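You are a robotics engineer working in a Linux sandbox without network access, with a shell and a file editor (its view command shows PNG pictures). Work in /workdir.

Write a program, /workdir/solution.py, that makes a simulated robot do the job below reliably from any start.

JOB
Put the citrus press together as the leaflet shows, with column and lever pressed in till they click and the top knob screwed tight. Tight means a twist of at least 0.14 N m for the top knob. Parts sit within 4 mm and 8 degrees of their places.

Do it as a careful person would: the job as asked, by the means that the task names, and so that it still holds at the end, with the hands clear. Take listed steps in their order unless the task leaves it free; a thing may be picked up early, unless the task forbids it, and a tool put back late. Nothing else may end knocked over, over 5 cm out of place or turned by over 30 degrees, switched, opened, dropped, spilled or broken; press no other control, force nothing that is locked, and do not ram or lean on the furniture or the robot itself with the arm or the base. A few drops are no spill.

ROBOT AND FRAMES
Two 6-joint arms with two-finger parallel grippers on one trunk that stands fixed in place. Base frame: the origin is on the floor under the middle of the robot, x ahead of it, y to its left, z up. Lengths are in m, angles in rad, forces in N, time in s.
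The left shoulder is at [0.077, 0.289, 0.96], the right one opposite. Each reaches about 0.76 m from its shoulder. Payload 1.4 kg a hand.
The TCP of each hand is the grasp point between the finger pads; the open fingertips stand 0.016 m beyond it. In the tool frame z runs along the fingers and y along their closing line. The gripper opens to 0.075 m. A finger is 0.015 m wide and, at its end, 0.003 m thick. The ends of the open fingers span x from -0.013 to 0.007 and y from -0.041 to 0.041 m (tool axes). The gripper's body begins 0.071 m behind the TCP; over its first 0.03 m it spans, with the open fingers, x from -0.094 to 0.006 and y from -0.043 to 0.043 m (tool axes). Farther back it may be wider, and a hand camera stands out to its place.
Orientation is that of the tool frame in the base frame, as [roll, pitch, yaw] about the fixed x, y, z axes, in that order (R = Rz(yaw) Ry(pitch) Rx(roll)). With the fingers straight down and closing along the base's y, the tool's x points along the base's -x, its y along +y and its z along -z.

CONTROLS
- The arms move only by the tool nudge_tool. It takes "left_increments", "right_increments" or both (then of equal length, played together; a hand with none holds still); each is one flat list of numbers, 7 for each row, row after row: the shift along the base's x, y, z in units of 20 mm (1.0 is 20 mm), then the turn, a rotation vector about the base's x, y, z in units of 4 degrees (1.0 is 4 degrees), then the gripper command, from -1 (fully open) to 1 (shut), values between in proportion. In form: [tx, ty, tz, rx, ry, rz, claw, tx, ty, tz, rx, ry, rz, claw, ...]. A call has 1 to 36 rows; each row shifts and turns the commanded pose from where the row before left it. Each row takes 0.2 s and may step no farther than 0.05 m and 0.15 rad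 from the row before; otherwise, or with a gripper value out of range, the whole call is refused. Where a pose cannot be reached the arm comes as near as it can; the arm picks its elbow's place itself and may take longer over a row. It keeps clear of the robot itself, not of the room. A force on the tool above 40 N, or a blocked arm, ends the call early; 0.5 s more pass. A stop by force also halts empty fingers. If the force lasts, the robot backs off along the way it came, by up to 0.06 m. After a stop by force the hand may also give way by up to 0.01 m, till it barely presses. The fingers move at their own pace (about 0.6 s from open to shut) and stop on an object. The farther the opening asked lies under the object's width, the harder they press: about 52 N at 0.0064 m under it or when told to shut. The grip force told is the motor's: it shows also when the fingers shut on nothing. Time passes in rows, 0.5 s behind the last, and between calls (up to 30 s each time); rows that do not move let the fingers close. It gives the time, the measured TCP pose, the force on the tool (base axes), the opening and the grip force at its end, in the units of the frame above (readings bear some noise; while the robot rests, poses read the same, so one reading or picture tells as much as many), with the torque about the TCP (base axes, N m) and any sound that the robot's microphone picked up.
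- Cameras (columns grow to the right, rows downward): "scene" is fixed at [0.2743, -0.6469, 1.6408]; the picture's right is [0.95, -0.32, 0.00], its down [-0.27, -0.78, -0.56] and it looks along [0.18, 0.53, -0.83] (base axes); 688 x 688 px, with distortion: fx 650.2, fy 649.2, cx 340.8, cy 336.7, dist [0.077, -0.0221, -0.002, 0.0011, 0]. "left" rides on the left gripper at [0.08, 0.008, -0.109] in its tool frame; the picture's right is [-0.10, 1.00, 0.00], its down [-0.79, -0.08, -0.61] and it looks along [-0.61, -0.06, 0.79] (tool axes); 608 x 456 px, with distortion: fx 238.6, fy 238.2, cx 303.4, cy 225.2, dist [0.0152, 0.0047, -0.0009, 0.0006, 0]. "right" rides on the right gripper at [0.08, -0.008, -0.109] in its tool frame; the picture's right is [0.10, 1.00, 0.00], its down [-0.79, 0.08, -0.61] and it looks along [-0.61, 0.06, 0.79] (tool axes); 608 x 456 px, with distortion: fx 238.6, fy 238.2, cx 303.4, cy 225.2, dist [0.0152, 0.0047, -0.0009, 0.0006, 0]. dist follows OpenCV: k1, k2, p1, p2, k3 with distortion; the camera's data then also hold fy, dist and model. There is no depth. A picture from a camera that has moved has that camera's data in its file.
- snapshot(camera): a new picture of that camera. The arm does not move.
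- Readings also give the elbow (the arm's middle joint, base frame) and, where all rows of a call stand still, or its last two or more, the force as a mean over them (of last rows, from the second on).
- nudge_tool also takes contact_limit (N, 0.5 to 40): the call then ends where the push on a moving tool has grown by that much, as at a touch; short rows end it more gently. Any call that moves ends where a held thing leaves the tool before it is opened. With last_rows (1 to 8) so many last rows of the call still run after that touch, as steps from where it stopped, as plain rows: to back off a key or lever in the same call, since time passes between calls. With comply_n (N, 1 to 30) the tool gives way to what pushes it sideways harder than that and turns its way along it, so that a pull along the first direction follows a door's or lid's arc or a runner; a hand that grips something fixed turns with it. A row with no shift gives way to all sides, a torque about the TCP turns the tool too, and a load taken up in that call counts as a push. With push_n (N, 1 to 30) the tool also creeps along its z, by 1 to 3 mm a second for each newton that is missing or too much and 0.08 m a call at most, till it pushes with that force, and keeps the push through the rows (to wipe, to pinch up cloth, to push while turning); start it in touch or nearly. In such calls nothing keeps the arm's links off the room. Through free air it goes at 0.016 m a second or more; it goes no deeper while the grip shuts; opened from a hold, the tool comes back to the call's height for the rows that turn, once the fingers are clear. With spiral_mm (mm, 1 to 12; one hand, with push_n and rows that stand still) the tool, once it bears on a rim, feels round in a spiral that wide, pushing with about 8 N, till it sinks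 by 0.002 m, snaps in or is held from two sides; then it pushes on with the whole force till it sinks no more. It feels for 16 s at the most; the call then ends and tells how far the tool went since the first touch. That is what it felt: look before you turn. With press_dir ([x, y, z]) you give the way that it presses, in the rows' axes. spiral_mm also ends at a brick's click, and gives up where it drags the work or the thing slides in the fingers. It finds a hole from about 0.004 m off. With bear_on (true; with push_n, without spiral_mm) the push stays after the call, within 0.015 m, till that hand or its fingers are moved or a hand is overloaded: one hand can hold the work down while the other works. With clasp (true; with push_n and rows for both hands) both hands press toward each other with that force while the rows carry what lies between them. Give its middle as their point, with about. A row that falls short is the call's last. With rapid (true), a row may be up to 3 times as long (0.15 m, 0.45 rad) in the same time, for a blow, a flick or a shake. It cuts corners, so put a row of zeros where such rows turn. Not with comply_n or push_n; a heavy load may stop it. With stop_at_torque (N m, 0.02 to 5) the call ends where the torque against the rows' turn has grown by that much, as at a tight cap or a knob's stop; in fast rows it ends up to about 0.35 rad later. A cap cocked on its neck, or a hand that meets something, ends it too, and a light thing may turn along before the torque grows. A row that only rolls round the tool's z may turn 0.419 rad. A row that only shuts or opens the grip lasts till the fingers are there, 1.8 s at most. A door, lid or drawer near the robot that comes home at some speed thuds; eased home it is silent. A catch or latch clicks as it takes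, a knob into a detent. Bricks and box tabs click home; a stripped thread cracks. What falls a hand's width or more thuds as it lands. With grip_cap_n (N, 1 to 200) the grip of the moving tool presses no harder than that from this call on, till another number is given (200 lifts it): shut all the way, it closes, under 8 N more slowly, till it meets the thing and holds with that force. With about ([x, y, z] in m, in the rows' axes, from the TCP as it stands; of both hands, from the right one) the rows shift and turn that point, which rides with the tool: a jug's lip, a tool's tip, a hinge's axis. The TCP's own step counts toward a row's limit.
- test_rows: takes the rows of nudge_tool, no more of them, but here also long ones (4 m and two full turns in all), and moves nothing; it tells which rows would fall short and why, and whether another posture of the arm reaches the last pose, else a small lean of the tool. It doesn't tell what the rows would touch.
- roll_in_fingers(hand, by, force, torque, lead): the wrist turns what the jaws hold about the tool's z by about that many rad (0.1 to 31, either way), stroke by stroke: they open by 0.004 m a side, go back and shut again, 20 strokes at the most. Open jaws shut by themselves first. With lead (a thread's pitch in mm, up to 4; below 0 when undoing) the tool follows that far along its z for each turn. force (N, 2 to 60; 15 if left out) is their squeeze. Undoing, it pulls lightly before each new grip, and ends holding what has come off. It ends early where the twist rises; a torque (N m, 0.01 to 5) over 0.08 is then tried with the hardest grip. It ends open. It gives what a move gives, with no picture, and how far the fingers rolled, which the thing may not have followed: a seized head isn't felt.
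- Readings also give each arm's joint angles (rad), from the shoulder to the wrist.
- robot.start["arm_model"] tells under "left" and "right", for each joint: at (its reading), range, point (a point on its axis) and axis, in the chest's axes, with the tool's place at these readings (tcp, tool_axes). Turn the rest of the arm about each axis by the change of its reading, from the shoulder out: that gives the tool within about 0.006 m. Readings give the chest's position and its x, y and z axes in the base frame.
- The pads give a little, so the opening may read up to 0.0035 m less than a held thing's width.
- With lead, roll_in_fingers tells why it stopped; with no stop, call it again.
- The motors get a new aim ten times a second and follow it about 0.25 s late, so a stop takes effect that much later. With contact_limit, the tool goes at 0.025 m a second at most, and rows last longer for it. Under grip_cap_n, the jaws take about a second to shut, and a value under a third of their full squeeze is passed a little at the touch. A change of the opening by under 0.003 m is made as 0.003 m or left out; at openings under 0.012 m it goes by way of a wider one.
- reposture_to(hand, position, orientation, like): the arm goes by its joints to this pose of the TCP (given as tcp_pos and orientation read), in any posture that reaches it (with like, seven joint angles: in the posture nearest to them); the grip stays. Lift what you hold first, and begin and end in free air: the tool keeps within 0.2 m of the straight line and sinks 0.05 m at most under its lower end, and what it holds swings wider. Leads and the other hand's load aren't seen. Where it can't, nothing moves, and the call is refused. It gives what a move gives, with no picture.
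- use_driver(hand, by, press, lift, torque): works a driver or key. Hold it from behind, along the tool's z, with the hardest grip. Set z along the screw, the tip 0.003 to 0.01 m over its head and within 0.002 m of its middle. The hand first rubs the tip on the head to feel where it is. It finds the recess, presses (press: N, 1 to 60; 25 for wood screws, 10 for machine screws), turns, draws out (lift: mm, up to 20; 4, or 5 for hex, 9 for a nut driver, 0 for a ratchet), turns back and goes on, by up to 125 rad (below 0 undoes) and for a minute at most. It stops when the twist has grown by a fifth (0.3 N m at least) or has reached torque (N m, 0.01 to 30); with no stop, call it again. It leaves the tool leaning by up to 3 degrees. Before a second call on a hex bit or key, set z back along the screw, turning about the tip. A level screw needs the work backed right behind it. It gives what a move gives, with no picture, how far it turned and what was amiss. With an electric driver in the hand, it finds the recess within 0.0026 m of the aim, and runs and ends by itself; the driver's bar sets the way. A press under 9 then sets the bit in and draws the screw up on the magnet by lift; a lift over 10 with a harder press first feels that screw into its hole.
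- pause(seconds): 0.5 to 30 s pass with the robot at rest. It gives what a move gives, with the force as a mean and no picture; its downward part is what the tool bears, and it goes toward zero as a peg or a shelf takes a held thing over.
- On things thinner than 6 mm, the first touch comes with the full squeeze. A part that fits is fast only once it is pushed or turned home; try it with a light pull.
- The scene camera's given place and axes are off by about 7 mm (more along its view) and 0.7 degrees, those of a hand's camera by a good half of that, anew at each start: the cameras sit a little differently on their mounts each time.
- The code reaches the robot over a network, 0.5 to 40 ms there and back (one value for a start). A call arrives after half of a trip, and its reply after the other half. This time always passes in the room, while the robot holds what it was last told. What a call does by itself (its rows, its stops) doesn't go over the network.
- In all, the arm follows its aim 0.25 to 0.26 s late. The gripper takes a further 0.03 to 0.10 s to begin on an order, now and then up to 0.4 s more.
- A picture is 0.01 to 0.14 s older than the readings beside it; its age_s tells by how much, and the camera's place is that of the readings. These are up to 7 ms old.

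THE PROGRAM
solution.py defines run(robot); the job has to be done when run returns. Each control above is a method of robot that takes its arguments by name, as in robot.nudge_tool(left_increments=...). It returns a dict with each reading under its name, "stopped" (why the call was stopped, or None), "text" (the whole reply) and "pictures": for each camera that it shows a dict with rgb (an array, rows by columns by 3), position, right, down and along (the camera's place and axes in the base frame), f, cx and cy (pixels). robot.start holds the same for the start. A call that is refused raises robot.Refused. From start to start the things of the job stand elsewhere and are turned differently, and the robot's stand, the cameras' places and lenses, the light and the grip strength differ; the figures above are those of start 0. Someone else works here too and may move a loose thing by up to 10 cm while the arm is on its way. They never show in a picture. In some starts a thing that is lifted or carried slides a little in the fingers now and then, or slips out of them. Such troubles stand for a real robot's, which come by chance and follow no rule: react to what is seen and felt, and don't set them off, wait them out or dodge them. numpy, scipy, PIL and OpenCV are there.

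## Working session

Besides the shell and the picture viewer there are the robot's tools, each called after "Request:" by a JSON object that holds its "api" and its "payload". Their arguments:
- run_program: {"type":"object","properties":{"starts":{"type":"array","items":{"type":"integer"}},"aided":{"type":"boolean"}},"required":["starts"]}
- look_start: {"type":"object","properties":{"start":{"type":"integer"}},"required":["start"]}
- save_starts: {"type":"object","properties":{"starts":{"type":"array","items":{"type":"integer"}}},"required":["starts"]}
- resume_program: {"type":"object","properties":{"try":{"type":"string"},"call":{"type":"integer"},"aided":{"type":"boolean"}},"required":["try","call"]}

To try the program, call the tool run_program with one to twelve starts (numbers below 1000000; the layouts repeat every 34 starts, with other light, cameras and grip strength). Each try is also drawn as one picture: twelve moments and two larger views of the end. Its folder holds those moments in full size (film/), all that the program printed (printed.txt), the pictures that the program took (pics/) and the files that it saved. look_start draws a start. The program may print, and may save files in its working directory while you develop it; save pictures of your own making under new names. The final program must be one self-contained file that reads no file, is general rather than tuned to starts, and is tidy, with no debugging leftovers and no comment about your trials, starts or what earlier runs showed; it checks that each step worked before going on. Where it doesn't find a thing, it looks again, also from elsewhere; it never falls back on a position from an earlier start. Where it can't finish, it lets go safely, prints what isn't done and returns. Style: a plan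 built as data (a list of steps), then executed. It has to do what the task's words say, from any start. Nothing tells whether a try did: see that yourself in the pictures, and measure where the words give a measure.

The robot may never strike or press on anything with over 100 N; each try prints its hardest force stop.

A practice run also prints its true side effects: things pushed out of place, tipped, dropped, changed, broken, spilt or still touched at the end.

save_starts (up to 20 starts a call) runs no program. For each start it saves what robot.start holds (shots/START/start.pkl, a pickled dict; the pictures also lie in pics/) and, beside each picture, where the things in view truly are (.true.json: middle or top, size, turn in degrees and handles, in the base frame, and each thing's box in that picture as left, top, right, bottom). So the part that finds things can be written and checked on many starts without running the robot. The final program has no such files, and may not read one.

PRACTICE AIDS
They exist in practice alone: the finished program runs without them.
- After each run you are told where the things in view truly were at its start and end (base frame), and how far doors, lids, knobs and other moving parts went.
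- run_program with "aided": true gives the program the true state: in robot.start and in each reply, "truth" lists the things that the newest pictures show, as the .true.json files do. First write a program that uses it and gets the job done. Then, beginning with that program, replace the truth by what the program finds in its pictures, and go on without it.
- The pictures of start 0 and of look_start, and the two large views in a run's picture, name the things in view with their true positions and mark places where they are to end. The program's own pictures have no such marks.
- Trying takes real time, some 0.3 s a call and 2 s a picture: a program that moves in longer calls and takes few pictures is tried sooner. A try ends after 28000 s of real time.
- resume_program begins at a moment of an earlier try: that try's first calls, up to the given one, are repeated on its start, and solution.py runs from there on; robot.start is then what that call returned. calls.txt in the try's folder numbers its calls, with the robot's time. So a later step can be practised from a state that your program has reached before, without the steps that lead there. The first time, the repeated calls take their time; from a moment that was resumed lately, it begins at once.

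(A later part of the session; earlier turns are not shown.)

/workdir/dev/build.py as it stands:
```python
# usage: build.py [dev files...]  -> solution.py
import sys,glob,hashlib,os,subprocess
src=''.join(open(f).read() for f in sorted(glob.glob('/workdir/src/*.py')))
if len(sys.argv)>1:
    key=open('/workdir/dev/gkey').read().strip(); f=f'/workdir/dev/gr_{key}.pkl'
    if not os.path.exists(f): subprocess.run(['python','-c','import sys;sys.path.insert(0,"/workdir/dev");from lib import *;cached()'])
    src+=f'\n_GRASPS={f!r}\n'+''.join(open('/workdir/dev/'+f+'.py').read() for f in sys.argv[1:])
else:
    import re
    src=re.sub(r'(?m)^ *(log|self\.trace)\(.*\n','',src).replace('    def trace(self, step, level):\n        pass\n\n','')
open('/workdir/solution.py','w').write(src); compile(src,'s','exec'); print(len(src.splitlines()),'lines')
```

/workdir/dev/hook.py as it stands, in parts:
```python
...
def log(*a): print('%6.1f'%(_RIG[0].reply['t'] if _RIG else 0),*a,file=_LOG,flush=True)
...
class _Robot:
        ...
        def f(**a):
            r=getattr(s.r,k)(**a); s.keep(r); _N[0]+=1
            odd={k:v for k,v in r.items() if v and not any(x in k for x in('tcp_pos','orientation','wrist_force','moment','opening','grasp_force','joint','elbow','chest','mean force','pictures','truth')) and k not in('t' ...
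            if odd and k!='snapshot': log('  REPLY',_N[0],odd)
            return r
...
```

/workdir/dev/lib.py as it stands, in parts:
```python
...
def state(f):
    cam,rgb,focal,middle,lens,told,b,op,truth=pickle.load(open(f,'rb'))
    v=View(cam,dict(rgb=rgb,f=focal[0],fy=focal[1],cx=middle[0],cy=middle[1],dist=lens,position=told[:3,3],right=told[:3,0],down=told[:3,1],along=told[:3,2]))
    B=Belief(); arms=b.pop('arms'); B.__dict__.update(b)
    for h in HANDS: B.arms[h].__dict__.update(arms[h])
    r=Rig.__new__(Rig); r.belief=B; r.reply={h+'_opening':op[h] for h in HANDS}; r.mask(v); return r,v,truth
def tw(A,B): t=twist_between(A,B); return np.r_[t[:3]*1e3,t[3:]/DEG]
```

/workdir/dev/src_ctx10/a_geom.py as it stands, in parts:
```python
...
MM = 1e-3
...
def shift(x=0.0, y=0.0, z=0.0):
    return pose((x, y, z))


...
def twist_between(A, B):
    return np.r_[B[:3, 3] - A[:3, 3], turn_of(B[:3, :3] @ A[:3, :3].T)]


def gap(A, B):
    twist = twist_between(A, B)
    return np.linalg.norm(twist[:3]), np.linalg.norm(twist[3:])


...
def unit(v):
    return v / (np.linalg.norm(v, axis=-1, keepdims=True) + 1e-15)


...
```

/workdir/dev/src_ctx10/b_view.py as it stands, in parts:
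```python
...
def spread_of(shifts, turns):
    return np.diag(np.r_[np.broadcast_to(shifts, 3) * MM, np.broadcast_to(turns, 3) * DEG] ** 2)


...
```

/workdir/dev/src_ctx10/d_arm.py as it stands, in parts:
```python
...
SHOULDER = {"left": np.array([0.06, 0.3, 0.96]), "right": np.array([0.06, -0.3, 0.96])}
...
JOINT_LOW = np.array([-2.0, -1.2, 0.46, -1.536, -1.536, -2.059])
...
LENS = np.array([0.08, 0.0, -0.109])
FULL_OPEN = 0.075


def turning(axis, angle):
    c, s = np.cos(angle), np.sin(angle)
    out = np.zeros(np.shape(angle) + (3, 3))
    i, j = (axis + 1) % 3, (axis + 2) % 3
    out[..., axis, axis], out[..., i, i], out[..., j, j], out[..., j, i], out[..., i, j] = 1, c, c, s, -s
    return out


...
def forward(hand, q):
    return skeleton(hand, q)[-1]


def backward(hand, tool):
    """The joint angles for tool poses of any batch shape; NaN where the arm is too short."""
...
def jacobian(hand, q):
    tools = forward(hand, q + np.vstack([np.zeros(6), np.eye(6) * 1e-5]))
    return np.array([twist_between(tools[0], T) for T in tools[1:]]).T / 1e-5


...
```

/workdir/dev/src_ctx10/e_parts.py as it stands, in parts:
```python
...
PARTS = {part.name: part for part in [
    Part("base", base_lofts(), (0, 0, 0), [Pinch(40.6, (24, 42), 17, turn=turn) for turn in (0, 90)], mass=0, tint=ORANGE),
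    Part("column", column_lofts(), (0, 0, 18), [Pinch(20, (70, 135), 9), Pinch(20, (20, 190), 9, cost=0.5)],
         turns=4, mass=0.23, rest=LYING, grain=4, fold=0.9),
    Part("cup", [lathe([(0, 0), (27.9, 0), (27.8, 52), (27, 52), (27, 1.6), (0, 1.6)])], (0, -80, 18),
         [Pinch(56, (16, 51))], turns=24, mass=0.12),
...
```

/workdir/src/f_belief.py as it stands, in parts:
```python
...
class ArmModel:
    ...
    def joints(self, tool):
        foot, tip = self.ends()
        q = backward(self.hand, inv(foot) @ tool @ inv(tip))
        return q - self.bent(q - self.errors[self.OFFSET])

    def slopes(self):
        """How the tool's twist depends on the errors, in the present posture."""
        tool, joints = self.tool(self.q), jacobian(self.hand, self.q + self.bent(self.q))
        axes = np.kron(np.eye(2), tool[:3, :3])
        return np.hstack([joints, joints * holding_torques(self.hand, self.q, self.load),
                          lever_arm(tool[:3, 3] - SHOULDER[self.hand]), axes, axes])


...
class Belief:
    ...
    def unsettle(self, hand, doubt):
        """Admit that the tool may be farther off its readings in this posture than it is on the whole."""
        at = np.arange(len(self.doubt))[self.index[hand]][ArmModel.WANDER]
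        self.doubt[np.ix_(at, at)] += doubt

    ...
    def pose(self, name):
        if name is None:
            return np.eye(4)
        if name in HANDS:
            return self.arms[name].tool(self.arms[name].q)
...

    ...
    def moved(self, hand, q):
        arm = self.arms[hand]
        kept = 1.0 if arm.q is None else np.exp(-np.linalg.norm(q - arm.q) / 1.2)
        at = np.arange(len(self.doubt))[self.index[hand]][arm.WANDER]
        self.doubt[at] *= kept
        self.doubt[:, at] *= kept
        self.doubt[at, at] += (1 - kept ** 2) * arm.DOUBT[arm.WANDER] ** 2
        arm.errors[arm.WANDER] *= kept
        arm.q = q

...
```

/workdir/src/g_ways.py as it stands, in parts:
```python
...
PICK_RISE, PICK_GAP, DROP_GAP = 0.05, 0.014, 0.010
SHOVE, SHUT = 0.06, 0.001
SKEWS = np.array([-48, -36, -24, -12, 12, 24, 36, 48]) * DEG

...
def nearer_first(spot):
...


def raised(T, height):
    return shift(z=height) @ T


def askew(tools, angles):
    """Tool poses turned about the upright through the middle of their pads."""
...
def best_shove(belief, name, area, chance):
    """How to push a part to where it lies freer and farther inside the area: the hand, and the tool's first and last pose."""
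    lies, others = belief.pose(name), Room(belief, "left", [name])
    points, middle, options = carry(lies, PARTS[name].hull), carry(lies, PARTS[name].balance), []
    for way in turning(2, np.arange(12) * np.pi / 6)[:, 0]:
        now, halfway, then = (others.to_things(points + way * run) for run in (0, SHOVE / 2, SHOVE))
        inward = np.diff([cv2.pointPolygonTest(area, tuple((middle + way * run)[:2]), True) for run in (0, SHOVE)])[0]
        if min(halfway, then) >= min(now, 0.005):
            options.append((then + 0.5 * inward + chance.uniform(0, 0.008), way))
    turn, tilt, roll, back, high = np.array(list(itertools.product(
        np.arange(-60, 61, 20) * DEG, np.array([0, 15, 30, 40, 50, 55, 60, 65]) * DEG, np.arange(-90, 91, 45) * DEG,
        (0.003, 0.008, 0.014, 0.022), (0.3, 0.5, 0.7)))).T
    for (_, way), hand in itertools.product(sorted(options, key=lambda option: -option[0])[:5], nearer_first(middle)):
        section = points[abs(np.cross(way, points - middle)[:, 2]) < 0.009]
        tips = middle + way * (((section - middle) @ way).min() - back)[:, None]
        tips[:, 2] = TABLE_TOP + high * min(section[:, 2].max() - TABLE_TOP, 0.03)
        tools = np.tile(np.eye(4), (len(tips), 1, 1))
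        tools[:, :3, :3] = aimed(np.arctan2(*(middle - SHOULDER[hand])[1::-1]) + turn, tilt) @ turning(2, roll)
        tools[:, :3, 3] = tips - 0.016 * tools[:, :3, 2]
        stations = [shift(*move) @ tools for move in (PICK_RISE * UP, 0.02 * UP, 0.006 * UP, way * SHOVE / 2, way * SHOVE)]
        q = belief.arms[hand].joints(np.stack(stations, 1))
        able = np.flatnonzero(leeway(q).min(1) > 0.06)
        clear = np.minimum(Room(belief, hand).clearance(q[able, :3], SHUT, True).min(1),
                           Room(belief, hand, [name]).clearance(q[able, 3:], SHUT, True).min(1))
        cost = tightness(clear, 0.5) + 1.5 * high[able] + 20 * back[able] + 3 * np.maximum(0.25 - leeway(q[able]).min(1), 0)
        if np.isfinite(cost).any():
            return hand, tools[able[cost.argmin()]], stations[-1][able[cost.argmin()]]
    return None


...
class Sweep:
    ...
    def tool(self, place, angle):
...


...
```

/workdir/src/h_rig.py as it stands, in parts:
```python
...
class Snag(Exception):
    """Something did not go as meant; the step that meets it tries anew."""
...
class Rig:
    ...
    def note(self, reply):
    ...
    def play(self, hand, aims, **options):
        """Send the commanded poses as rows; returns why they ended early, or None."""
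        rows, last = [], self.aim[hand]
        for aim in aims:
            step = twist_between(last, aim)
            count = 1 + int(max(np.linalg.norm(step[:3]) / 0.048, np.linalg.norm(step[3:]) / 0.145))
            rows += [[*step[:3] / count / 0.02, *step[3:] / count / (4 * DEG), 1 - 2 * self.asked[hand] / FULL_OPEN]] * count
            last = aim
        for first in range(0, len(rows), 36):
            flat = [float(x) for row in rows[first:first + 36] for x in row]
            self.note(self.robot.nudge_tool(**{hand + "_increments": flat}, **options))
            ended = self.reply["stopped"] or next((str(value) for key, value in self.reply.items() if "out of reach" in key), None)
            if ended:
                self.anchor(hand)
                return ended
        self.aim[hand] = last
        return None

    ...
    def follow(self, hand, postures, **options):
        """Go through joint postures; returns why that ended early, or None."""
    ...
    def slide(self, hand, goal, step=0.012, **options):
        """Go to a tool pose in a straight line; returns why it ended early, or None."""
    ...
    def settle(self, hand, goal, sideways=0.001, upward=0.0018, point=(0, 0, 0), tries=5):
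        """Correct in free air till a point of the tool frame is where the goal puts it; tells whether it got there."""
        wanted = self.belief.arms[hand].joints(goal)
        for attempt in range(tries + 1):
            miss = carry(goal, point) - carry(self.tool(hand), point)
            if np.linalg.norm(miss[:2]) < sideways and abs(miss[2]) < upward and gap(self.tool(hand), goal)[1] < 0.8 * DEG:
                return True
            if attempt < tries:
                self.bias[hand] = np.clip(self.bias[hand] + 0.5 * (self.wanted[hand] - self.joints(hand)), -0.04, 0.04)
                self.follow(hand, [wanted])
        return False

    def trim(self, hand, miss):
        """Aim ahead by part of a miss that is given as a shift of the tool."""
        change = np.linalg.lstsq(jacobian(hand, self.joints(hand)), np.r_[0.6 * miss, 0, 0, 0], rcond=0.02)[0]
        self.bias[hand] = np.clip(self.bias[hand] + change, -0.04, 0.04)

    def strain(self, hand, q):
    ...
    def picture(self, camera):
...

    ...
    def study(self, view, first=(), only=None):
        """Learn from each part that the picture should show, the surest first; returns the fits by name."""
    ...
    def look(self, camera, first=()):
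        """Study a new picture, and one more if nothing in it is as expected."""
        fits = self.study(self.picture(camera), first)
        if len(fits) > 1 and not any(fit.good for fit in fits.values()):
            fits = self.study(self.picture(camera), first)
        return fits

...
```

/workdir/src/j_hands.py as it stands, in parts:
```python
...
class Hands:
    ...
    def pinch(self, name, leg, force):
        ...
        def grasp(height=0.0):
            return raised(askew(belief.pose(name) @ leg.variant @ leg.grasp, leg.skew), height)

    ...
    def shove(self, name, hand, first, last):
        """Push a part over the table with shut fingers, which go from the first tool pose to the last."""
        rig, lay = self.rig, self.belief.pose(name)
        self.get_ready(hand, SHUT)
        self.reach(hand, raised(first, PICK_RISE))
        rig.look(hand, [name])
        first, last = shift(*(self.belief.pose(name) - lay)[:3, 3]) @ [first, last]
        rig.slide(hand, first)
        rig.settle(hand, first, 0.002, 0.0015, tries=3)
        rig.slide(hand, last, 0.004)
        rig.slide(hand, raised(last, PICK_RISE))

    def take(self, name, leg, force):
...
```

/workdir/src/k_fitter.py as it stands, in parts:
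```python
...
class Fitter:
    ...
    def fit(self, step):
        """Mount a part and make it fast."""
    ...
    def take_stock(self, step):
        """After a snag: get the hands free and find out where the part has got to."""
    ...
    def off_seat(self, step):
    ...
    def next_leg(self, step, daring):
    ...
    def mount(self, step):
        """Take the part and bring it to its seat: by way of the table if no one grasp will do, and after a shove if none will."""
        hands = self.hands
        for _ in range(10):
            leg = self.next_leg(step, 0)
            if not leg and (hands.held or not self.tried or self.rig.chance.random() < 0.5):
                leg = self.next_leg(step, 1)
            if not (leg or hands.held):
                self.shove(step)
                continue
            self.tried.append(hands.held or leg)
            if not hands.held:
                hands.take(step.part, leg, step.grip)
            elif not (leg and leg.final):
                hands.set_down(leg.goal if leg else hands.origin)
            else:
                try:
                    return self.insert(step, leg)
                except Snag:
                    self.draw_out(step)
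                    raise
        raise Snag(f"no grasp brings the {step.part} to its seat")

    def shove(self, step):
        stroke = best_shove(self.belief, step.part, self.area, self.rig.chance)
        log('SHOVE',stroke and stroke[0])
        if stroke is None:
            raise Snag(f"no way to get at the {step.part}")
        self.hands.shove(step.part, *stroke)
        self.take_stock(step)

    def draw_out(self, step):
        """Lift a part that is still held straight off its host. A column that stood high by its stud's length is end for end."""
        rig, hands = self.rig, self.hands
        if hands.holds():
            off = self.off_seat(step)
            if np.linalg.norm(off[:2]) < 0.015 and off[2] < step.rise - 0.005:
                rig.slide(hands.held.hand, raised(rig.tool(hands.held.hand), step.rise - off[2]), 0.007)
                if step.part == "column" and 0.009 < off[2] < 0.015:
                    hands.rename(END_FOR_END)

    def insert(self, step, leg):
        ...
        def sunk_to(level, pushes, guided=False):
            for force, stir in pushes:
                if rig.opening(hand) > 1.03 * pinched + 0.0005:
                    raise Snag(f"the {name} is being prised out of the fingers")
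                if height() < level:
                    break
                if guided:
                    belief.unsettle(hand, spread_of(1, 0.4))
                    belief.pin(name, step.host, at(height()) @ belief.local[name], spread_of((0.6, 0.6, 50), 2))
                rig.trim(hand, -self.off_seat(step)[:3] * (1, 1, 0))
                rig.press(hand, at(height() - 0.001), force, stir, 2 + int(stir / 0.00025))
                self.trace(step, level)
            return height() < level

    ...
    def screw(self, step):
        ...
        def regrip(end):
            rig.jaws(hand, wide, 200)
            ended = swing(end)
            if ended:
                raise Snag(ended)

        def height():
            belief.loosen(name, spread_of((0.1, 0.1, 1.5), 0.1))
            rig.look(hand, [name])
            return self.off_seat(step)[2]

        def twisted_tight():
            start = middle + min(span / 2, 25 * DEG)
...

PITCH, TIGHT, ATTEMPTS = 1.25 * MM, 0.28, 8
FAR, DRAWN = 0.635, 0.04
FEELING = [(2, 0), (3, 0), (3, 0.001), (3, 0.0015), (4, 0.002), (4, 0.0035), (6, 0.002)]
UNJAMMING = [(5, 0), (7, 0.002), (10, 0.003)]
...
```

```bash
cd /workdir; sed -n 1,178p src/e_parts.py; cat src/c_hand.py
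```

```text
# ---------------------------------------------------------------- the parts (in mm; z up as mounted, y from cup to column)

class Pinch:
    """Two opposite faces to take a part by: the closing line's turn about z, their middle, distance and extent."""

    def __init__(self, width, heights, across=0.0, at=(0, 0), turn=0.0, cost=0.0):
        self.width, self.heights, self.across, self.cost = width * MM, heights, across, cost
        self.frame = shift(at[0] * MM, at[1] * MM) @ rot_z(turn * DEG - np.pi / 2)

    def grasps(self, part):
        """Tool poses in the part's frame, and for each a cost that grows as the hold gets weaker."""
        low, high = self.heights
        patch = np.array([(x, z) for x in np.linspace(-self.across, self.across, 1 + int(self.across))
                          for z in np.linspace(low, high, 1 + int((high - low) / 1.5))])
        spots = np.array([(x, z) for x in np.arange(-self.across - 14, self.across + 14.1, 2)
                          for z in np.arange(low - 10, high + 14.1, max(2, (high - low) / 20))])
        weight_at = carry(inv(self.frame), part.balance)[[0, 2]] / MM
        pulls = [(0, 0)] + [(k * np.cos(a), k * np.sin(a)) for a in np.arange(8) * np.pi / 4 for k in (0.02, 0.12)]
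        tools, costs = [], []
        for azimuth, tilt in itertools.product((0, np.pi), np.arange(-180, 180, 5) * DEG):
            axes = aimed(azimuth, tilt)
            x, z = np.moveaxis((patch - spots[:, None]) @ axes[::2, ::2], 2, 0)
            touch = (z < 14) & (z > -11) & (x < 5.3) & (x > next(finger_outline(z)) + 2)
            count = touch.sum(1) + 1e-9
            middle = touch @ patch / count[:, None]
            scatter = np.einsum("sp,pi,pj->sij", touch, patch, patch) / count[:, None, None] - middle[:, None] * middle[..., None]
            narrow, wide = np.maximum(np.linalg.eigvalsh(scatter).T, 1e-6)
            cost = (2 + 0.15 * part.mass * np.linalg.norm(middle - weight_at, axis=1)) / np.sqrt(narrow + wide) + self.cost
            fit = np.flatnonzero((narrow + wide > 2.5) & (cost < 3))
            cost += 0.7 * (self.across > 0) * ramp(-np.sqrt(narrow), -3, -0.8)
            poses = np.tile(pose(axes=axes), (len(fit), 1, 1))
            poses[:, ::2, 3] = spots[fit] * MM
            poses = self.frame @ poses
            free = np.ones(len(fit), bool)
            for extra, margin in ((0.012, 0.002), (0.005, 0.0002)):
                balls, _ = gripper_balls(round(self.width + extra, 4), True)
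                free[free] = part.solid.distance(placed(poses[free], balls)).min(1, initial=1) > margin
            if free.any():
                best = np.unique((cost[fit][free, None] + spots[fit][free] @ np.transpose(pulls)).argmin(0))
                tools.append(poses[free][best])
                costs.append(cost[fit][free][best])
        return np.vstack(tools), np.concatenate(costs)


UPRIGHT, LYING = np.eye(4), rot_y(-np.pi / 2)


class Part:
    def __init__(self, name, lofts, seat=None, pinches=(), turns=1, mass=0.05, balance=None, rest=UPRIGHT,
                 drawn=None, tint=GREY, steel=None, crisp=0.72, phases=1, headings=(0, 360), reversible=False, **looks):
        self.name, self.lofts, self.pinches, self.turns, self.mass = name, lofts, pinches, turns, mass
        self.mesh, self.tint, self.steel = Mesh(*(drawn or lofts), **looks), tint, steel
        self.crisp, self.phases = crisp, [rot_z(k * 2 * np.pi / phases) for k in range(phases)]
        self.headings = np.array(headings) * DEG
        self.seat = seat and shift(*np.array(seat) * MM)
        self.balance = self.mesh.centre if balance is None else np.array(balance) * MM
        ways_up = [UPRIGHT, shift(z=2 * self.mesh.centre[2]) @ rot_x(np.pi)][:1 + reversible]
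        self.alike = np.array([way @ rot_z(k * 2 * np.pi / turns) for way in ways_up for k in range(turns)])
        self.rest = self.grounded(rest)

    def grounded(self, T):
        return shift(z=-carry(T, self.mesh.points)[:, 2].min()) @ T

    @cached_property
    def falls(self):
        """All the poses in which the part can come to rest, its usual one first."""
        downs, heights, poses = self.wrapping[:, :3], -self.wrapping @ np.r_[self.balance, 1], [self.rest]
        for down, height in sorted(zip(downs, heights), key=lambda face: face[1]):
            if (height < heights[downs @ down > np.cos(35 * DEG)].min() + 1e-4 and height < 0.035
                    and all((self.alike[:, :3, :3] @ down @ -T[2, :3]).max() < np.cos(25 * DEG) for T in poses)):
                poses.append(self.grounded(pose(axes=Rotation.align_vectors([-UP], [down])[0].as_matrix())))
        return poses

    def lies_flat(self, T):
        """Whether the pose is that of the usual rest on the table."""
        return np.allclose(T[2], self.rest[2] + (0, 0, 0, TABLE_TOP), atol=1e-4)

    @cached_property
    def solid(self):
        return Solid(self.lofts, cell=max(1.0, self.mesh.radius / 0.08 if self.mesh.radius > 0.11 else 0))

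    def layer(self, distance):
        """Points about 8 mm apart, that far off the part's surface."""
        shell = np.argwhere(abs(self.solid.grid - distance) < 0.7 * self.solid.cell) * self.solid.cell + self.solid.low
        return shell[np.unique(np.round(shell / 0.008), axis=0, return_index=True)[1]]

    @cached_property
    def hull(self):
        return self.layer(0.0)

    @cached_property
    def halo(self):
        """Points around the part, but for those in a round part's hollow."""
        points = self.layer(0.008 if self.mesh.radius < 0.2 else 0.014)
        return points[(points @ self.wrapping[:, :3].T + self.wrapping[:, 3]).max(1) > 0.004] if self.turns > 4 else points

    @cached_property
    def wrapping(self):
        """The planes of the convex hull."""
        return ConvexHull(np.vstack([ring for rings in self.lofts for ring in rings]) * MM).equations

    def tints(self, points):
        return np.where(self.steel(*(points / MM).T), GREY, self.tint) if self.steel else np.full(len(points), self.tint)

    @cached_property
    def grasps(self):
        tools, costs = zip(*(pinch.grasps(self) for pinch in self.pinches))
        widths = np.repeat([pinch.width for pinch in self.pinches], [len(c) for c in costs])
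        needed = (np.vstack(tools)[:, 2, 2] < 0.05) | (len(self.alike) == self.turns)
        return np.vstack(tools)[needed], np.concatenate(costs)[needed], widths[needed]


def base_lofts():
    plate = [ring * np.c_[1 - 0.00136 * (ring[:, 1] + 55), np.ones((len(ring), 2))]
             for ring in bevelled(59.9, 95, 30.4, 0, 17.9, 2.8, y=-55, facets=6, foot=6.4)]
    return [capped(plate), sleeve(20.3, 10.5, 0.8, 17.91, 45, 2.2, foot=0),
            lathe([(30.2, 17.91), (33, 17.91), (33, 22), (30.2, 22), (30.2, 17.91)], y=-80)]


def ring_lofts():
    return [sleeve(19, 10.5, 3, 0, 27, 3), lathe([(34.2, 0), (40.9, 0), (40.9, 19.7), (34.2, 19.7), (34.2, 0)], y=-80),
            capped(bevelled(7.8, 14, 1, 0.1, 20.7, 1, y=-29, foot=0))]


def head_lofts():
    dome = [(0, 0), (35, 0), (35, 11), (28.2, 22.5), (23.2, 32.8), (13.9, 39), (0, 41)]
    hub = [(0, 11.9), (10.7, 11.9), (10.7, 33.9), (5.7, 33.9), (5.7, 13), (0, 13)]
    return [sleeve(20, 10.5, 3, 0, 45, 3.2, half_y=22), capped(bevelled(7.9, 17.6, 2, 14.7, 35.4, 2, y=-32.6)),
            lathe(dome, y=-80), lathe(hub, x=38, facets=24), capped(bevelled(15.5, 10.9, 1, 0.2, 11.9, 1, x=33.5))]


def column_lofts():
    sections = ((8, 0), (10, 3), (10, 112), (9.78, 114), (9.78, 180), (10, 182), (10, 201), (8.1, 204))
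    return [capped([oblong(half, half, 0, z, facets=1) for half, z in sections]),
            lathe([(0, 204.01), (3.7, 204.01), (3.7, 216), (0, 216)], facets=16)]


def funnel_lofts(ledge):
    return [lathe([(13.8, 0), (14.4, 0), (14.4, 7.9), (32.6, 15.7), (39.4, 27), (39.4, 42), (38.4, 42), (38.4, ledge),
                   (31.9, ledge), (31.9, 16.7), (13.8, 8.3), (13.8, 0)])]


def leaflet_lofts(depth):
    return [capped([oblong(210, depth / 2, 0, 0, y=depth / 2 - 96.5, facets=1), oblong(210, 0.5, 0, 265, y=40, facets=1)])]


PARTS = {part.name: part for part in [
    Part("base", base_lofts(), (0, 0, 0), [Pinch(40.6, (24, 42), 17, turn=turn) for turn in (0, 90)], mass=0, tint=ORANGE),
    Part("column", column_lofts(), (0, 0, 18), [Pinch(20, (70, 135), 9), Pinch(20, (20, 190), 9, cost=0.5)],
         turns=4, mass=0.23, rest=LYING, grain=4, fold=0.9),
    Part("cup", [lathe([(0, 0), (27.9, 0), (27.8, 52), (27, 52), (27, 1.6), (0, 1.6)])], (0, -80, 18),
         [Pinch(56, (16, 51))], turns=24, mass=0.12),
    Part("spacer", [sleeve(15, 10.5, 2, 0, 40, 2)], (0, 0, 45), [Pinch(30, (2, 38), 12.5)], turns=4, mass=0.12,
         tint=BLACK, reversible=True),
    Part("ring arm", ring_lofts(), (0, 0, 85),
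         [Pinch(38, (3, 24), 16)] + [Pinch(7, (2, 19), at=(37.5 * np.sin(a * DEG), -80 - 37.5 * np.cos(a * DEG)),
                                           turn=a + 90, cost=1.1) for a in (-120, -90, -45, 0, 45, 90, 120)],
         mass=0.25, balance=(0, -40, 11), tint=ORANGE),
    Part("funnel", funnel_lofts(31.3), (0, -80, 78), [Pinch(2, (32, 42), at=(38.9, 0))], turns=24, drawn=funnel_lofts(29.3)),
    Part("strainer", [lathe([(0, 0), (35.5, 0), (35.5, 2.5), (25, 2.5), (24.6, 13), (21.5, 25), (11.7, 36), (0, 42)])],
         (0, -80, 108), [Pinch(49, (4, 17))], turns=24),
    Part("spring", [lathe([(15.5, 0), (18, 0), (18, 48), (15.5, 48), (15.5, 0)])], (0, 0, 112), [Pinch(36, (2, 46))], turns=24,
         drawn=[wire(16.65, 0.85, *coil) for coil in ((6.5, 2.2, 47.2), (1, 1.21, 1.21), (1, 46.79, 46.79))],
         crisp=0.5, phases=5, reversible=True),
    Part("head", head_lofts(), (0, 0, 160),
         [Pinch(40, (3, 42), 19), Pinch(44, (3, 42), 17, turn=90), Pinch(16, (16, 33), 14, at=(0, -35))],
         mass=0.35, balance=(4, -40, 20), crisp=0.6, tint=ORANGE, steel=lambda x, y, z: (y < -50) | ((x > 24) & (z > 12))),
    Part("buffer", [sleeve(17.1, 10.5, 3.4, 0, 16, 3)], (0, 0, 205), [Pinch(34, (2.5, 13.5), 13.5)], turns=4, tint=RED,
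         reversible=True),
    Part("knob", [lathe([(4.3, 0), (11.9, 0), (11.9, 8.5), (18.3, 8.5), (18.3, 20.4), (15.5, 24), (0, 24), (0, 14), (4.3, 14),
                         (4.3, 0)])], (0, 0, 222), [Pinch(36, (9, 21))], turns=24, tint=BLACK, crisp=0.6),
    Part("lever", [lathe([(0, 0), (4.6, 0), (4.6, 69.7), (9.1, 69.7), (10.9, 74.3), (10.9, 136), (7.4, 142), (0, 142)], facets=24)],
         (38, 0, 173), [Pinch(21.8, (75, 120)), Pinch(9.6, (40, 68), cost=0.3)], turns=36, mass=0.1, rest=LYING,
         tint=BLACK, steel=lambda x, y, z: z < 70),
    Part("leaflet", leaflet_lofts(193), drawn=leaflet_lofts(1), tint=PAPER, headings=(-126, -54), grain=3),
]}


# ---------------------------------------------------------------- the gripper as the cameras see it

def finger_loft(side, carries_slide, opening=0.0):
    """One finger in the tool frame; its sections are z, inner y, outer y and rear x."""
    root = [(-67.5, 5.2, 22.8, -85), (-48.9, 3.7, 22.8, -75)] if carries_slide else [
        (-60.5, 5.2, 25, -85), (-52.3, 5.1, 24.9, -75)]
    rings = []
    for z, inner, outer, rear in root + [(-30, 1.63, 15.35, -45.3), (-10.6, 0.53, 7.28, -28.9), (16, -0.36, 2.6, -5.2)]:
        ring = np.array([(6.8, inner, z), (6.8, outer, z), (rear, outer if z < -55 else inner + 2.6, z), (rear, inner, z)])
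        rings.append(((ring + (0, opening / 2, 0)) * [1, side, 1])[::side])
    return capped(rings)


@lru_cache(None)
def gripper_meshes(hand, opening):
    """The fingers at an opening in mm, and the rest of the gripper."""
    side = 1 if hand == "left" else -1
    blocks = [(8, 19.9, -1.4, side * (opening / 2 - 14.9), -75.5, -62.4), (40, 40.2, -41.2, 2.9 * side, -110, -68.9),
              (48, 48, -46, 0, -105, -72)]
    return (Mesh(*(finger_loft(s, s == side, opening) for s in (-1, 1))),
            Mesh(*(capped([oblong(hx, hy, 0, z, x, y, facets=1) for z in heights]) for hx, hy, x, y, *heights in blocks)))
```

```bash
cd /workdir; cp -r src dev/src_ctx11; python - <<'E'
import re
def sub(f,a,b,n=1):
    s=open(f).read(); assert s.count(a)>=1,(f,a); assert n==0 or s.count(a)==n,(f,a,s.count(a)); open(f,'w').write(s.replace(a,b))
sub('src/d_arm.py','FULL_OPEN = 0.075\n','FULL_OPEN = 0.075\nSTRETCHED = 0.8\n')
sub('src/h_rig.py','''            step = twist_between(last, aim)
            count = 1 + int(max(np.linalg.norm(step[:3]) / 0.048, np.linalg.norm(step[3:]) / 0.145))
''','''            step, elbows = twist_between(last, aim), np.nan_to_num(backward(hand, np.array([last, aim]))[:, 2], nan=JOINT_LOW[2])
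            elbow_pace = np.interp(elbows.mean(), (0.55, STRETCHED, 1.2), (0.025, 0.07, 0.25))
            count = 1 + int(max(np.linalg.norm(step[:3]) / 0.048, np.linalg.norm(step[3:]) / 0.145, np.ptp(elbows) / elbow_pace))
''')
sub('src/h_rig.py','''        """Send the commanded poses as rows; returns why they ended early, or None."""''','''        """Send the commanded poses as rows, slower where the arm is stretched; returns why they ended early, or None."""''')
sub('src/h_rig.py','''        if ended:
            raise Snag(ended)

    def travel_to_best''','''        if ended:
            raise Snag(ended)
        if goal[2] < STRETCHED:
            self.come_to_rest()

    def come_to_rest(self):
        self.note(self.robot.pause(seconds=2.5))

    def travel_to_best''')
sub('src/h_rig.py','''                self.bias[hand] = np.clip(self.bias[hand] + 0.5 * (self.wanted[hand] - self.joints(hand)), -0.04, 0.04)
                self.follow(hand, [wanted])
        return False

    def trim(self, hand, miss):
        """Aim ahead by part of a miss that is given as a shift of the tool."""
        change = np.linalg.lstsq(jacobian(hand, self.joints(hand)), np.r_[0.6 * miss, 0, 0, 0], rcond=0.02)[0]
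        self.bias[hand] = np.clip(self.bias[hand] + change, -0.04, 0.04)
''','''                self.trim(hand, 0.5 * twist_between(forward(hand, self.joints(hand)), forward(hand, self.wanted[hand])))
                if self.follow(hand, [wanted]):
                    break
        return False

    def trim(self, hand, twist):
        """Aim ahead by a twist of the tool, but for what of it would only stretch a straight arm."""
        weights = np.array([1, 1, 1, 0.3, 0.3, 0.3])
        slopes = weights[:, None] * jacobian(hand, self.joints(hand))
        bias = self.bias[hand] + np.linalg.solve(slopes.T @ slopes + 0.025 ** 2 * np.eye(6), slopes.T @ (weights * twist))
        self.bias[hand] = bias / max(1, abs(bias).max() / 0.04)
''')
sub('src/k_fitter.py','rig.trim(hand, -self.off_seat(step)[:3] * (1, 1, 0))','rig.trim(hand, -0.6 * self.off_seat(step) * (1, 1, 0, 0, 0, 0))')
sub('src/h_rig.py','''        """Study a new picture, and one more if nothing in it is as expected."""
        fits = self.study(self.picture(camera), first)
        if len(fits) > 1 and not any(fit.good for fit in fits.values()):
            fits = self.study(self.picture(camera), first)
''','''        """Study a new picture, and a later one if nothing in it is as expected."""
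        fits = self.study(self.picture(camera), first)
        if any(fit.seen > 30 for fit in fits.values()) and not any(fit.good for fit in fits.values()):
            self.come_to_rest()
            fits = self.study(self.picture(camera), first)
''')
sub('src/f_belief.py','''        self.doubt[at, at] += (1 - kept ** 2) * arm.DOUBT[arm.WANDER] ** 2
''','''        self.doubt[at, at] += (1 - kept ** 2) * (arm.DOUBT[arm.WANDER] * np.interp(q[2], (0.55, 1.0), (2, 1))) ** 2
''')
sub('src/f_belief.py','''    def slopes(self):
        """How the tool's twist''','''    def drawn_in(self, tool):
        """The tool pose, or one a few mm nearer if the arm is too short for it."""
        inward = unit((SHOULDER[self.hand] - tool[:3, 3]) * (1, 1, 0))
        tools = np.array([shift(*inward * way) @ tool for way in np.linspace(0, 0.005, 6)])
        return tools[np.argmax(np.r_[self.joints(tools[:-1])[:, 2] > JOINT_LOW[2] + 0.02, True])]

    def slopes(self):
        """How the tool's twist''')
sub('src/j_hands.py','return raised(askew(belief.pose(name) @ leg.variant @ leg.grasp, leg.skew), height)','return belief.arms[hand].drawn_in(raised(askew(belief.pose(name) @ leg.variant @ leg.grasp, leg.skew), height))')
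sub('src/j_hands.py','''        rig.slide(hand, first)
        rig.settle(hand, first, 0.002, 0.0015, tries=3)
        rig.slide(hand, last, 0.004)
        rig.slide(hand, raised(last, PICK_RISE))
''','''        if not rig.slide(hand, first):
            rig.settle(hand, first, 0.002, 0.0015, tries=3)
        if gap(rig.tool(hand), first)[0] < 0.005:
            rig.slide(hand, last, 0.004)
        rig.slide(hand, raised(rig.tool(hand), PICK_RISE))
''')
sub('src/g_ways.py','''    for way in turning(2, np.arange(12) * np.pi / 6)[:, 0]:
''','''    outward = (middle - SHOULDER[nearer_first(middle)[0]]) * (1, 1, 0)
    for way in turning(2, np.arange(12) * np.pi / 6)[:, 0]:
''')
sub('src/g_ways.py','''        if min(halfway, then) >= min(now, 0.005):
''','''        if min(halfway, then) >= min(now, 0.005) and (np.linalg.norm(outward) < FAR or way @ unit(outward) < -0.3):
''')
sub('src/g_ways.py','SHOVE, SHUT = 0.06, 0.001\n','SHOVE, SHUT, FAR = 0.06, 0.001, 0.635\n')
sub('src/k_fitter.py','FAR, DRAWN = 0.635, 0.04\n','')
sub('src/k_fitter.py','PITCH, TIGHT, ATTEMPTS = 1.25 * MM, 0.28, 8','PITCH, TIGHT, DRAWN, ATTEMPTS = 1.25 * MM, 0.28, 0.04, 12')
sub('src/k_fitter.py','''            if not leg and (hands.held or not self.tried or self.rig.chance.random() < 0.5):
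                leg = self.next_leg(step, 1)
            if not (leg or hands.held):
                self.shove(step)
                continue
''','''            stroke = not (leg or hands.held) and best_shove(self.belief, step.part, self.area, self.rig.chance)
            if not (leg or (stroke and self.tried and self.rig.chance.random() < 0.5)):
                leg = self.next_leg(step, 1)
            if not (leg or hands.held):
                log('SHOVE',stroke and stroke[0])
                if not stroke:
                    raise Snag(f"no way to get at the {step.part}")
                hands.shove(step.part, *stroke)
                self.take_stock(step)
                continue
''')
s=open('src/k_fitter.py').read()
a=s.index('    def shove(self, step):'); b=s.index('    def draw_out'); open('src/k_fitter.py','w').write(s[:a]+s[b:])
E
python dev/build.py hook x1
```

```text
2812 lines
```

Request:
{"api": "run_program", "payload": {"starts": [1001]}}

```text
start 1001: the program ran to its end; ended at 160 s after 81 calls; force stops 0; side effects: none; picture: runs/051_start1001/film.png
truly, at the start (base frame, m): press base middle [0.53, -0.07, 0.762], turned -90.0 degrees; juice cup middle [0.308, 0.001, 0.766], turned -142.0 degrees; square spacer middle [0.377, -0.139, 0.76], turned -77.0 degrees; ring arm middle [0.463, 0.104, 0.753], turned -98.0 degrees; juice funnel middle [0.528, -0.243, 0.761], turned -84.0 degrees; strainer cone middle [0.37, -0.252, 0.76], turned 81.0 degrees; return spring middle [0.359, -0.08, 0.764], turned 81.0 degrees; press head middle [0.523, -0.425, 0.762], turned 4.0 degrees; rubber buffer middle [0.52, 0.227, 0.748], turned 17.0 degrees; square column middle [0.34, 0.192, 0.75], turned 89.0 degrees; top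 knob middle [0.608, -0.236, 0.752], turned 173.0 degrees; press lever middle [0.753, -0.355, 0.751], turned 159.0 degrees
truly, at the end (base frame, m): press base middle [0.53, -0.07, 0.762], turned -90.0 degrees; juice cup middle [0.308, 0.001, 0.766], turned -142.0 degrees; square spacer middle [0.377, -0.139, 0.76], turned -77.0 degrees; ring arm middle [0.463, 0.104, 0.753], turned -98.0 degrees; juice funnel middle [0.528, -0.243, 0.761], turned -84.0 degrees; strainer cone middle [0.37, -0.252, 0.76], turned 81.0 degrees; return spring middle [0.359, -0.08, 0.764], turned 81.0 degrees; press head middle [0.523, -0.425, 0.762], turned 4.0 degrees; rubber buffer middle [0.52, 0.227, 0.748], turned 17.0 degrees; square column middle [0.34, 0.192, 0.75], turned 89.0 degrees; top knob middle [0.608, -0.236, 0.752], turned 173.0 degrees; press lever middle [0.753, -0.355, 0.751], turned 159.0 degrees
```

```bash
cd /workdir; sed -n '/CHECKPOINT/,$p' runs/051_start1001/log.txt | tr -s ' ' | grep look | cut -c1-200; tail -10 runs/051_start1001/moves.txt | tr -s ' '
```

```text
 101.9 look 39 right lea:0.78/3.1 bas!:0.18/0.8 kno:0.64/2.6 lev:0.66/3.0
 101.9 look 40 right lea:0.78/3.0 bas!:0.19/1.1 kno:0.64/2.9 lev:0.66/2.9
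 101.9 look 41 right lea:0.79/3.0 bas!:0.18/0.9 kno:0.64/2.9 lev:0.65/2.9
 101.9 look 42 right lea:0.79/3.0 bas:0.57/3.3 kno:0.64/2.7 lev:0.63/2.9
 105.7 look 44 right lea:0.83/4.0 bas:0.56/2.9 kno:0.61/2.7 lev:0.65/3.1
 108.4 look 46 right lea:0.79/3.1 bas:0.58/3.6 kno:0.64/3.0 lev:0.64/3.0
 112.1 look 48 right lea:0.79/3.1 bas:0.58/3.7 kno:0.65/3.0 lev:0.65/2.8
 113.5 look 50 right lea:0.78/4.6 bas!:0.16/0.4 kno:0.48/3.3 lev!:0.17/1.2
 124.7 look 54 right lea!:0.61/6.6 lev:0.64/2.2 kno:0.70/2.0
 124.7 look 55 right lea!:0.62/6.6 lev:0.68/2.3 kno!:0.20/1.9
 124.7 look 56 right lea!:0.62/6.6 lev:0.64/2.3 kno:0.70/1.9
 124.7 look 57 right lea!:0.61/6.6 lev:0.65/2.2 kno!:0.21/2.2
 127.1 look 59 right lea!:0.61/6.8 lev:0.64/2.3 kno:0.71/1.9
 129.4 look 61 right lea!:0.61/6.8 lev:0.61/2.3 kno:0.71/1.9
 132.8 look 63 right lea!:0.60/6.7 lev:0.62/2.3 kno:0.72/1.9
 134.0 look 65 right lea:0.58/4.4 lev:0.50/5.0 kno:0.68/1.8
 144.5 look 69 right lea:0.76/5.3 bas:0.67/3.0 kno:0.64/1.1 lev:0.65/1.7
 144.5 look 70 right lea:0.75/5.3 bas:0.66/3.0 kno:0.63/1.1 lev:0.64/1.8
 144.5 look 71 right lea:0.77/5.2 bas:0.62/2.4 kno:0.65/1.4 lev:0.64/2.0
 144.5 look 72 right lea:0.77/5.2 bas:0.63/2.4 kno:0.64/1.3 lev:0.65/2.0
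 147.5 look 74 right lea:0.76/5.2 bas:0.48/3.3 kno:0.62/1.8 lev:0.65/1.8
 150.0 look 76 right lea:0.75/5.4 bas:0.68/3.1 kno:0.65/1.1 lev:0.63/1.8
 153.5 look 78 right lea:0.75/5.4 bas:0.63/2.2 kno:0.64/1.1 lev:0.63/1.8
 154.7 look 80 right lea:0.77/5.0 bas:0.64/2.4 kno:0.63/1.3 lev:0.64/2.0
36 36 r 27 [ 0.044 0.564 1.398 0.625 -0.221 0.237] dq [ -3.3 -7.4 7.6 -10.4 -5.3 7.1] F [0.6 0. 0.1 0. 0. 0. ] op 75.0 
37 37 r 12 [-0.157 1.384 0.482 0.712 0.516 -0.526] dq [ -3.2 -44.1 75.9 -58.1 8.3 -7.6] F [ 9.7 -1.2 -1.1 0.1 0.1 -0. ] op 75.0 
49 49 r 1 [-0.158 1.319 0.588 0.625 0.519 -0.53 ] dq [ -3. 11.2 -25.9 20.9 5.5 -3.1] F [-4.3 1.3 -0.1 -0. -0.1 0. ] op 75.0 
51 51 r 12 [ 0.045 0.573 1.424 0.616 -0.222 0.244] dq [ 0.9 -15.6 -18. -1.2 -4.4 1. ] F [-5.2 -1.1 -2.8 0. -0.1 0.1] op 75.0 
52 52 r 11 [-0.237 1.362 0.541 0.528 0.545 -0.485] dq [-5.6 8.1 2.1 7.9 9.1 -8.7] F [ 2.8 -0.7 1.5 -0. 0.1 -0. ] op 75.0 
64 64 r 1 [-0.239 1.382 0.526 0.562 0.551 -0.493] dq [ -3.3 -12.2 16.9 -18.2 3.2 -0. ] F [-2.8 0.8 1.6 0. 0.1 -0.1] op 75.0 
66 66 r 11 [ 0.04 0.567 1.429 0.621 -0.217 0.236] dq [ 5.1 -9.8 -22.8 2.4 -9.3 8.4] F [-3.6 -0.5 -1.7 -0. 0. 0. ] op 75.0 
67 67 r 12 [-0.159 1.299 0.606 0.641 0.52 -0.53 ] dq [ -1.4 -24. 71.9 -45.2 4.3 -3.7] F [ 7.8 -1.5 -0.1 -0. 0.1 -0. ] op 75.0 
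79 79 r 1 [-0.158 1.282 0.66 0.61 0.522 -0.533] dq [ -1.1 -16.6 21.9 -13.9 2.7 -0.8] F [-5.3 -0.3 -0.9 -0. -0. -0. ] op 75.0 
81 81 r 22 [-0.358 -0.447 1.922 1.4 0.006 -0.008] dq [ 5.9 -8.1 -19.7 4.1 -10.2 11. ] F [-0.7 0.8 -3.9 0. -0. 0. ] op 75.0 
```

```bash
cd /workdir/dev; cat > t44.py <<'E'
from lib import *
import sys
for run,ns in (('051_start1001',(39,50,54,65,69,80)),('048_start1007',(163,168,181,184,201,216,233,235,259)),('048_start1001',(760,793,796))):
  for n in ns:
    r,v,t=state(glob.glob(f'/workdir/runs/{run}/o/{n:04d}_*.pkl')[0]); r.missed=dict.fromkeys(PARTS,0); B=r.belief
    T0=B.pose('right'); L0=B.pose('leaflet'); B.unsettle('right',spread_of(5,1)); F=r.study(v)
    print(run,n,'el %.2f'%r.joints('right')[2],tw(T0,B.pose('right')),' '.join(f"{k[:3]}{'' if f.good else '!'}:{f.support:.2f}/{f.surprise:.1f}" for k,f in F.items() if f.seen))
E
python t44.py
```

```text
051_start1001 39 el 0.50 [-14.8    3.75   0.46   0.06  -1.21   0.22] lea:0.89/3.2 bas:0.35/4.0 kno:0.64/1.3 lev:0.65/2.2
051_start1001 50 el 0.59 [-27.11   2.71  -8.04  -0.15   0.81  -0.41] lea:0.81/4.0 bas:0.40/3.5 kno:0.48/5.5 lev:0.65/2.6
051_start1001 54 el 0.54 [-8.01  7.04 -3.88  0.03 -2.12  0.37] lea:0.89/3.4 lev:0.49/3.0 kno!:0.22/3.0
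051_start1001 65 el 0.53 [-3.98  6.5   3.14 -0.18 -3.06  0.39] lea:0.88/3.4 lev:0.51/3.2 kno!:0.21/3.0
051_start1001 69 el 0.65 [-7.45  3.05 -3.89 -0.08 -1.78  0.22] lea:0.91/2.9 bas!:0.18/2.5 kno!:0.60/6.0 lev:0.52/3.1
051_start1001 80 el 0.66 [-6.98  2.14 -4.13 -0.07 -1.84  0.21] lea:0.90/2.9 bas!:0.21/1.8 kno!:0.60/6.0 lev:0.53/3.0
048_start1007 163 el 0.57 [-2.91  1.46  0.31 -0.01 -0.13  0.12] lea:0.81/0.5 cup:0.75/0.5
048_start1007 168 el 0.46 [-6.42  2.13  0.04  0.06  0.    0.25] lea:0.79/1.0 cup:0.59/1.0
048_start1007 181 el 0.59 [-1.48  1.39  0.58 -0.29 -0.18 -0.36] lea:0.80/0.3 cup:0.74/1.9
048_start1007 184 el 0.49 [-0.48  3.    0.82  0.1   0.13  0.48] lea:0.80/0.8 cup:0.59/0.7
048_start1007 201 el 0.81 [-0.77 -1.1   2.23 -0.03  0.05 -0.21] cup:0.60/0.8
048_start1007 216 el 0.49 [-1.4  -0.3   3.92 -0.28 -0.89 -0.38] lea:0.82/1.1 cup:0.78/1.0
048_start1007 233 el 0.51 [-3.37  1.74 -4.12  0.01  0.07 -0.02] lea:0.82/0.6 cup:0.77/1.2
048_start1007 235 el 0.56 [-3.21 -1.7  -0.38 -0.03 -0.8  -0.04] lea:0.82/1.1 cup:0.62/0.7
048_start1007 259 el 0.77 [-0.71 -1.32  0.83 -0.23 -0.06 -0.34] lea:0.81/0.7 cup:0.59/1.3
048_start1001 760 el 0.82 [-6.85  1.22  2.29 -0.16  0.51  0.13] lea:0.88/1.3 lev:0.61/3.0
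048_start1001 793 el 0.61 [-3.48 -0.65 10.9  -0.59 -1.61 -0.01] lea:0.90/2.6 lev:0.71/3.2 bas:0.66/2.4 hea:0.69/1.2 rin:0.71/0.7 spr:0.75/0.4 spa:0.77/0.4 buf:0.86/0.4 kno:0.38/0.8
048_start1001 796 el 0.79 [-2.55 -1.3  -0.8  -0.18 -0.09 -0.14] lea:0.92/0.9 bas:0.69/3.3 lev:0.55/3.8 hea!:0.27/2.3 col!:0.23/0.2 rin:0.44/1.3 spr:0.55/0.3 spa:0.48/1.0
```

```bash
cd /workdir; python dev/build.py hook; echo "048_start1007 158" > dev/cp; echo cup > dev/stop; grep CHECKPOINT runs/048_start1001/log.txt | tail -3
```

```text
2795 lines
 651.9 CHECKPOINT fit buffer 405
1037.1 CHECKPOINT fit knob 584
1649.6 CHECKPOINT fit lever 857
```

Request:
{"api": "resume_program", "payload": {"try": "048_start1007", "call": 158}}

```text
start 1007: the program ran to its end; ended at 348 s after 31 calls; force stops 0; side effects: none; picture: runs/052_start1007/film.png
truly, at the start (base frame, m): press base middle [0.528, -0.254, 0.762], turned -76.0 degrees; juice cup middle [0.733, -0.537, 0.766], turned -31.0 degrees; square spacer middle [0.706, -0.242, 0.76], turned 149.0 degrees; ring arm middle [0.521, 0.086, 0.753], turned -138.0 degrees; juice funnel middle [0.363, -0.438, 0.761], turned 69.0 degrees; strainer cone middle [0.364, -0.575, 0.76], turned 77.0 degrees; return spring middle [0.43, -0.094, 0.764], turned 57.0 degrees; press head middle [0.504, -0.499, 0.762], turned 81.0 degrees; rubber buffer middle [0.668, 0.089, 0.748], turned -57.0 degrees; square column middle [0.392, 0.073, 0.75], turned 94.0 degrees; top knob middle [0.701, -0.352, 0.752], turned -169.0 degrees; press lever middle [0.627, -0.533, 0.751], turned -167.0 degrees
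truly, at the end (base frame, m): press base middle [0.528, -0.253, 0.762], turned -76.0 degrees; juice cup middle [0.503, -0.258, 0.784], turned -1.0 degrees; square spacer middle [0.646, -0.041, 0.76], turned -156.0 degrees; ring arm middle [0.521, 0.086, 0.753], turned -138.0 degrees; juice funnel middle [0.363, -0.438, 0.761], turned 69.0 degrees; strainer cone middle [0.364, -0.575, 0.76], turned 77.0 degrees; return spring middle [0.43, -0.094, 0.764], turned 57.0 degrees; press head middle [0.504, -0.499, 0.762], turned 81.0 degrees; rubber buffer middle [0.67, 0.09, 0.748], turned -57.0 degrees; square column middle [0.581, -0.24, 0.866], turned -77.0 degrees; top knob middle [0.701, -0.352, 0.752], turned -169.0 degrees; press lever middle [0.43, -0.367, 0.751], turned -122.0 degrees
```

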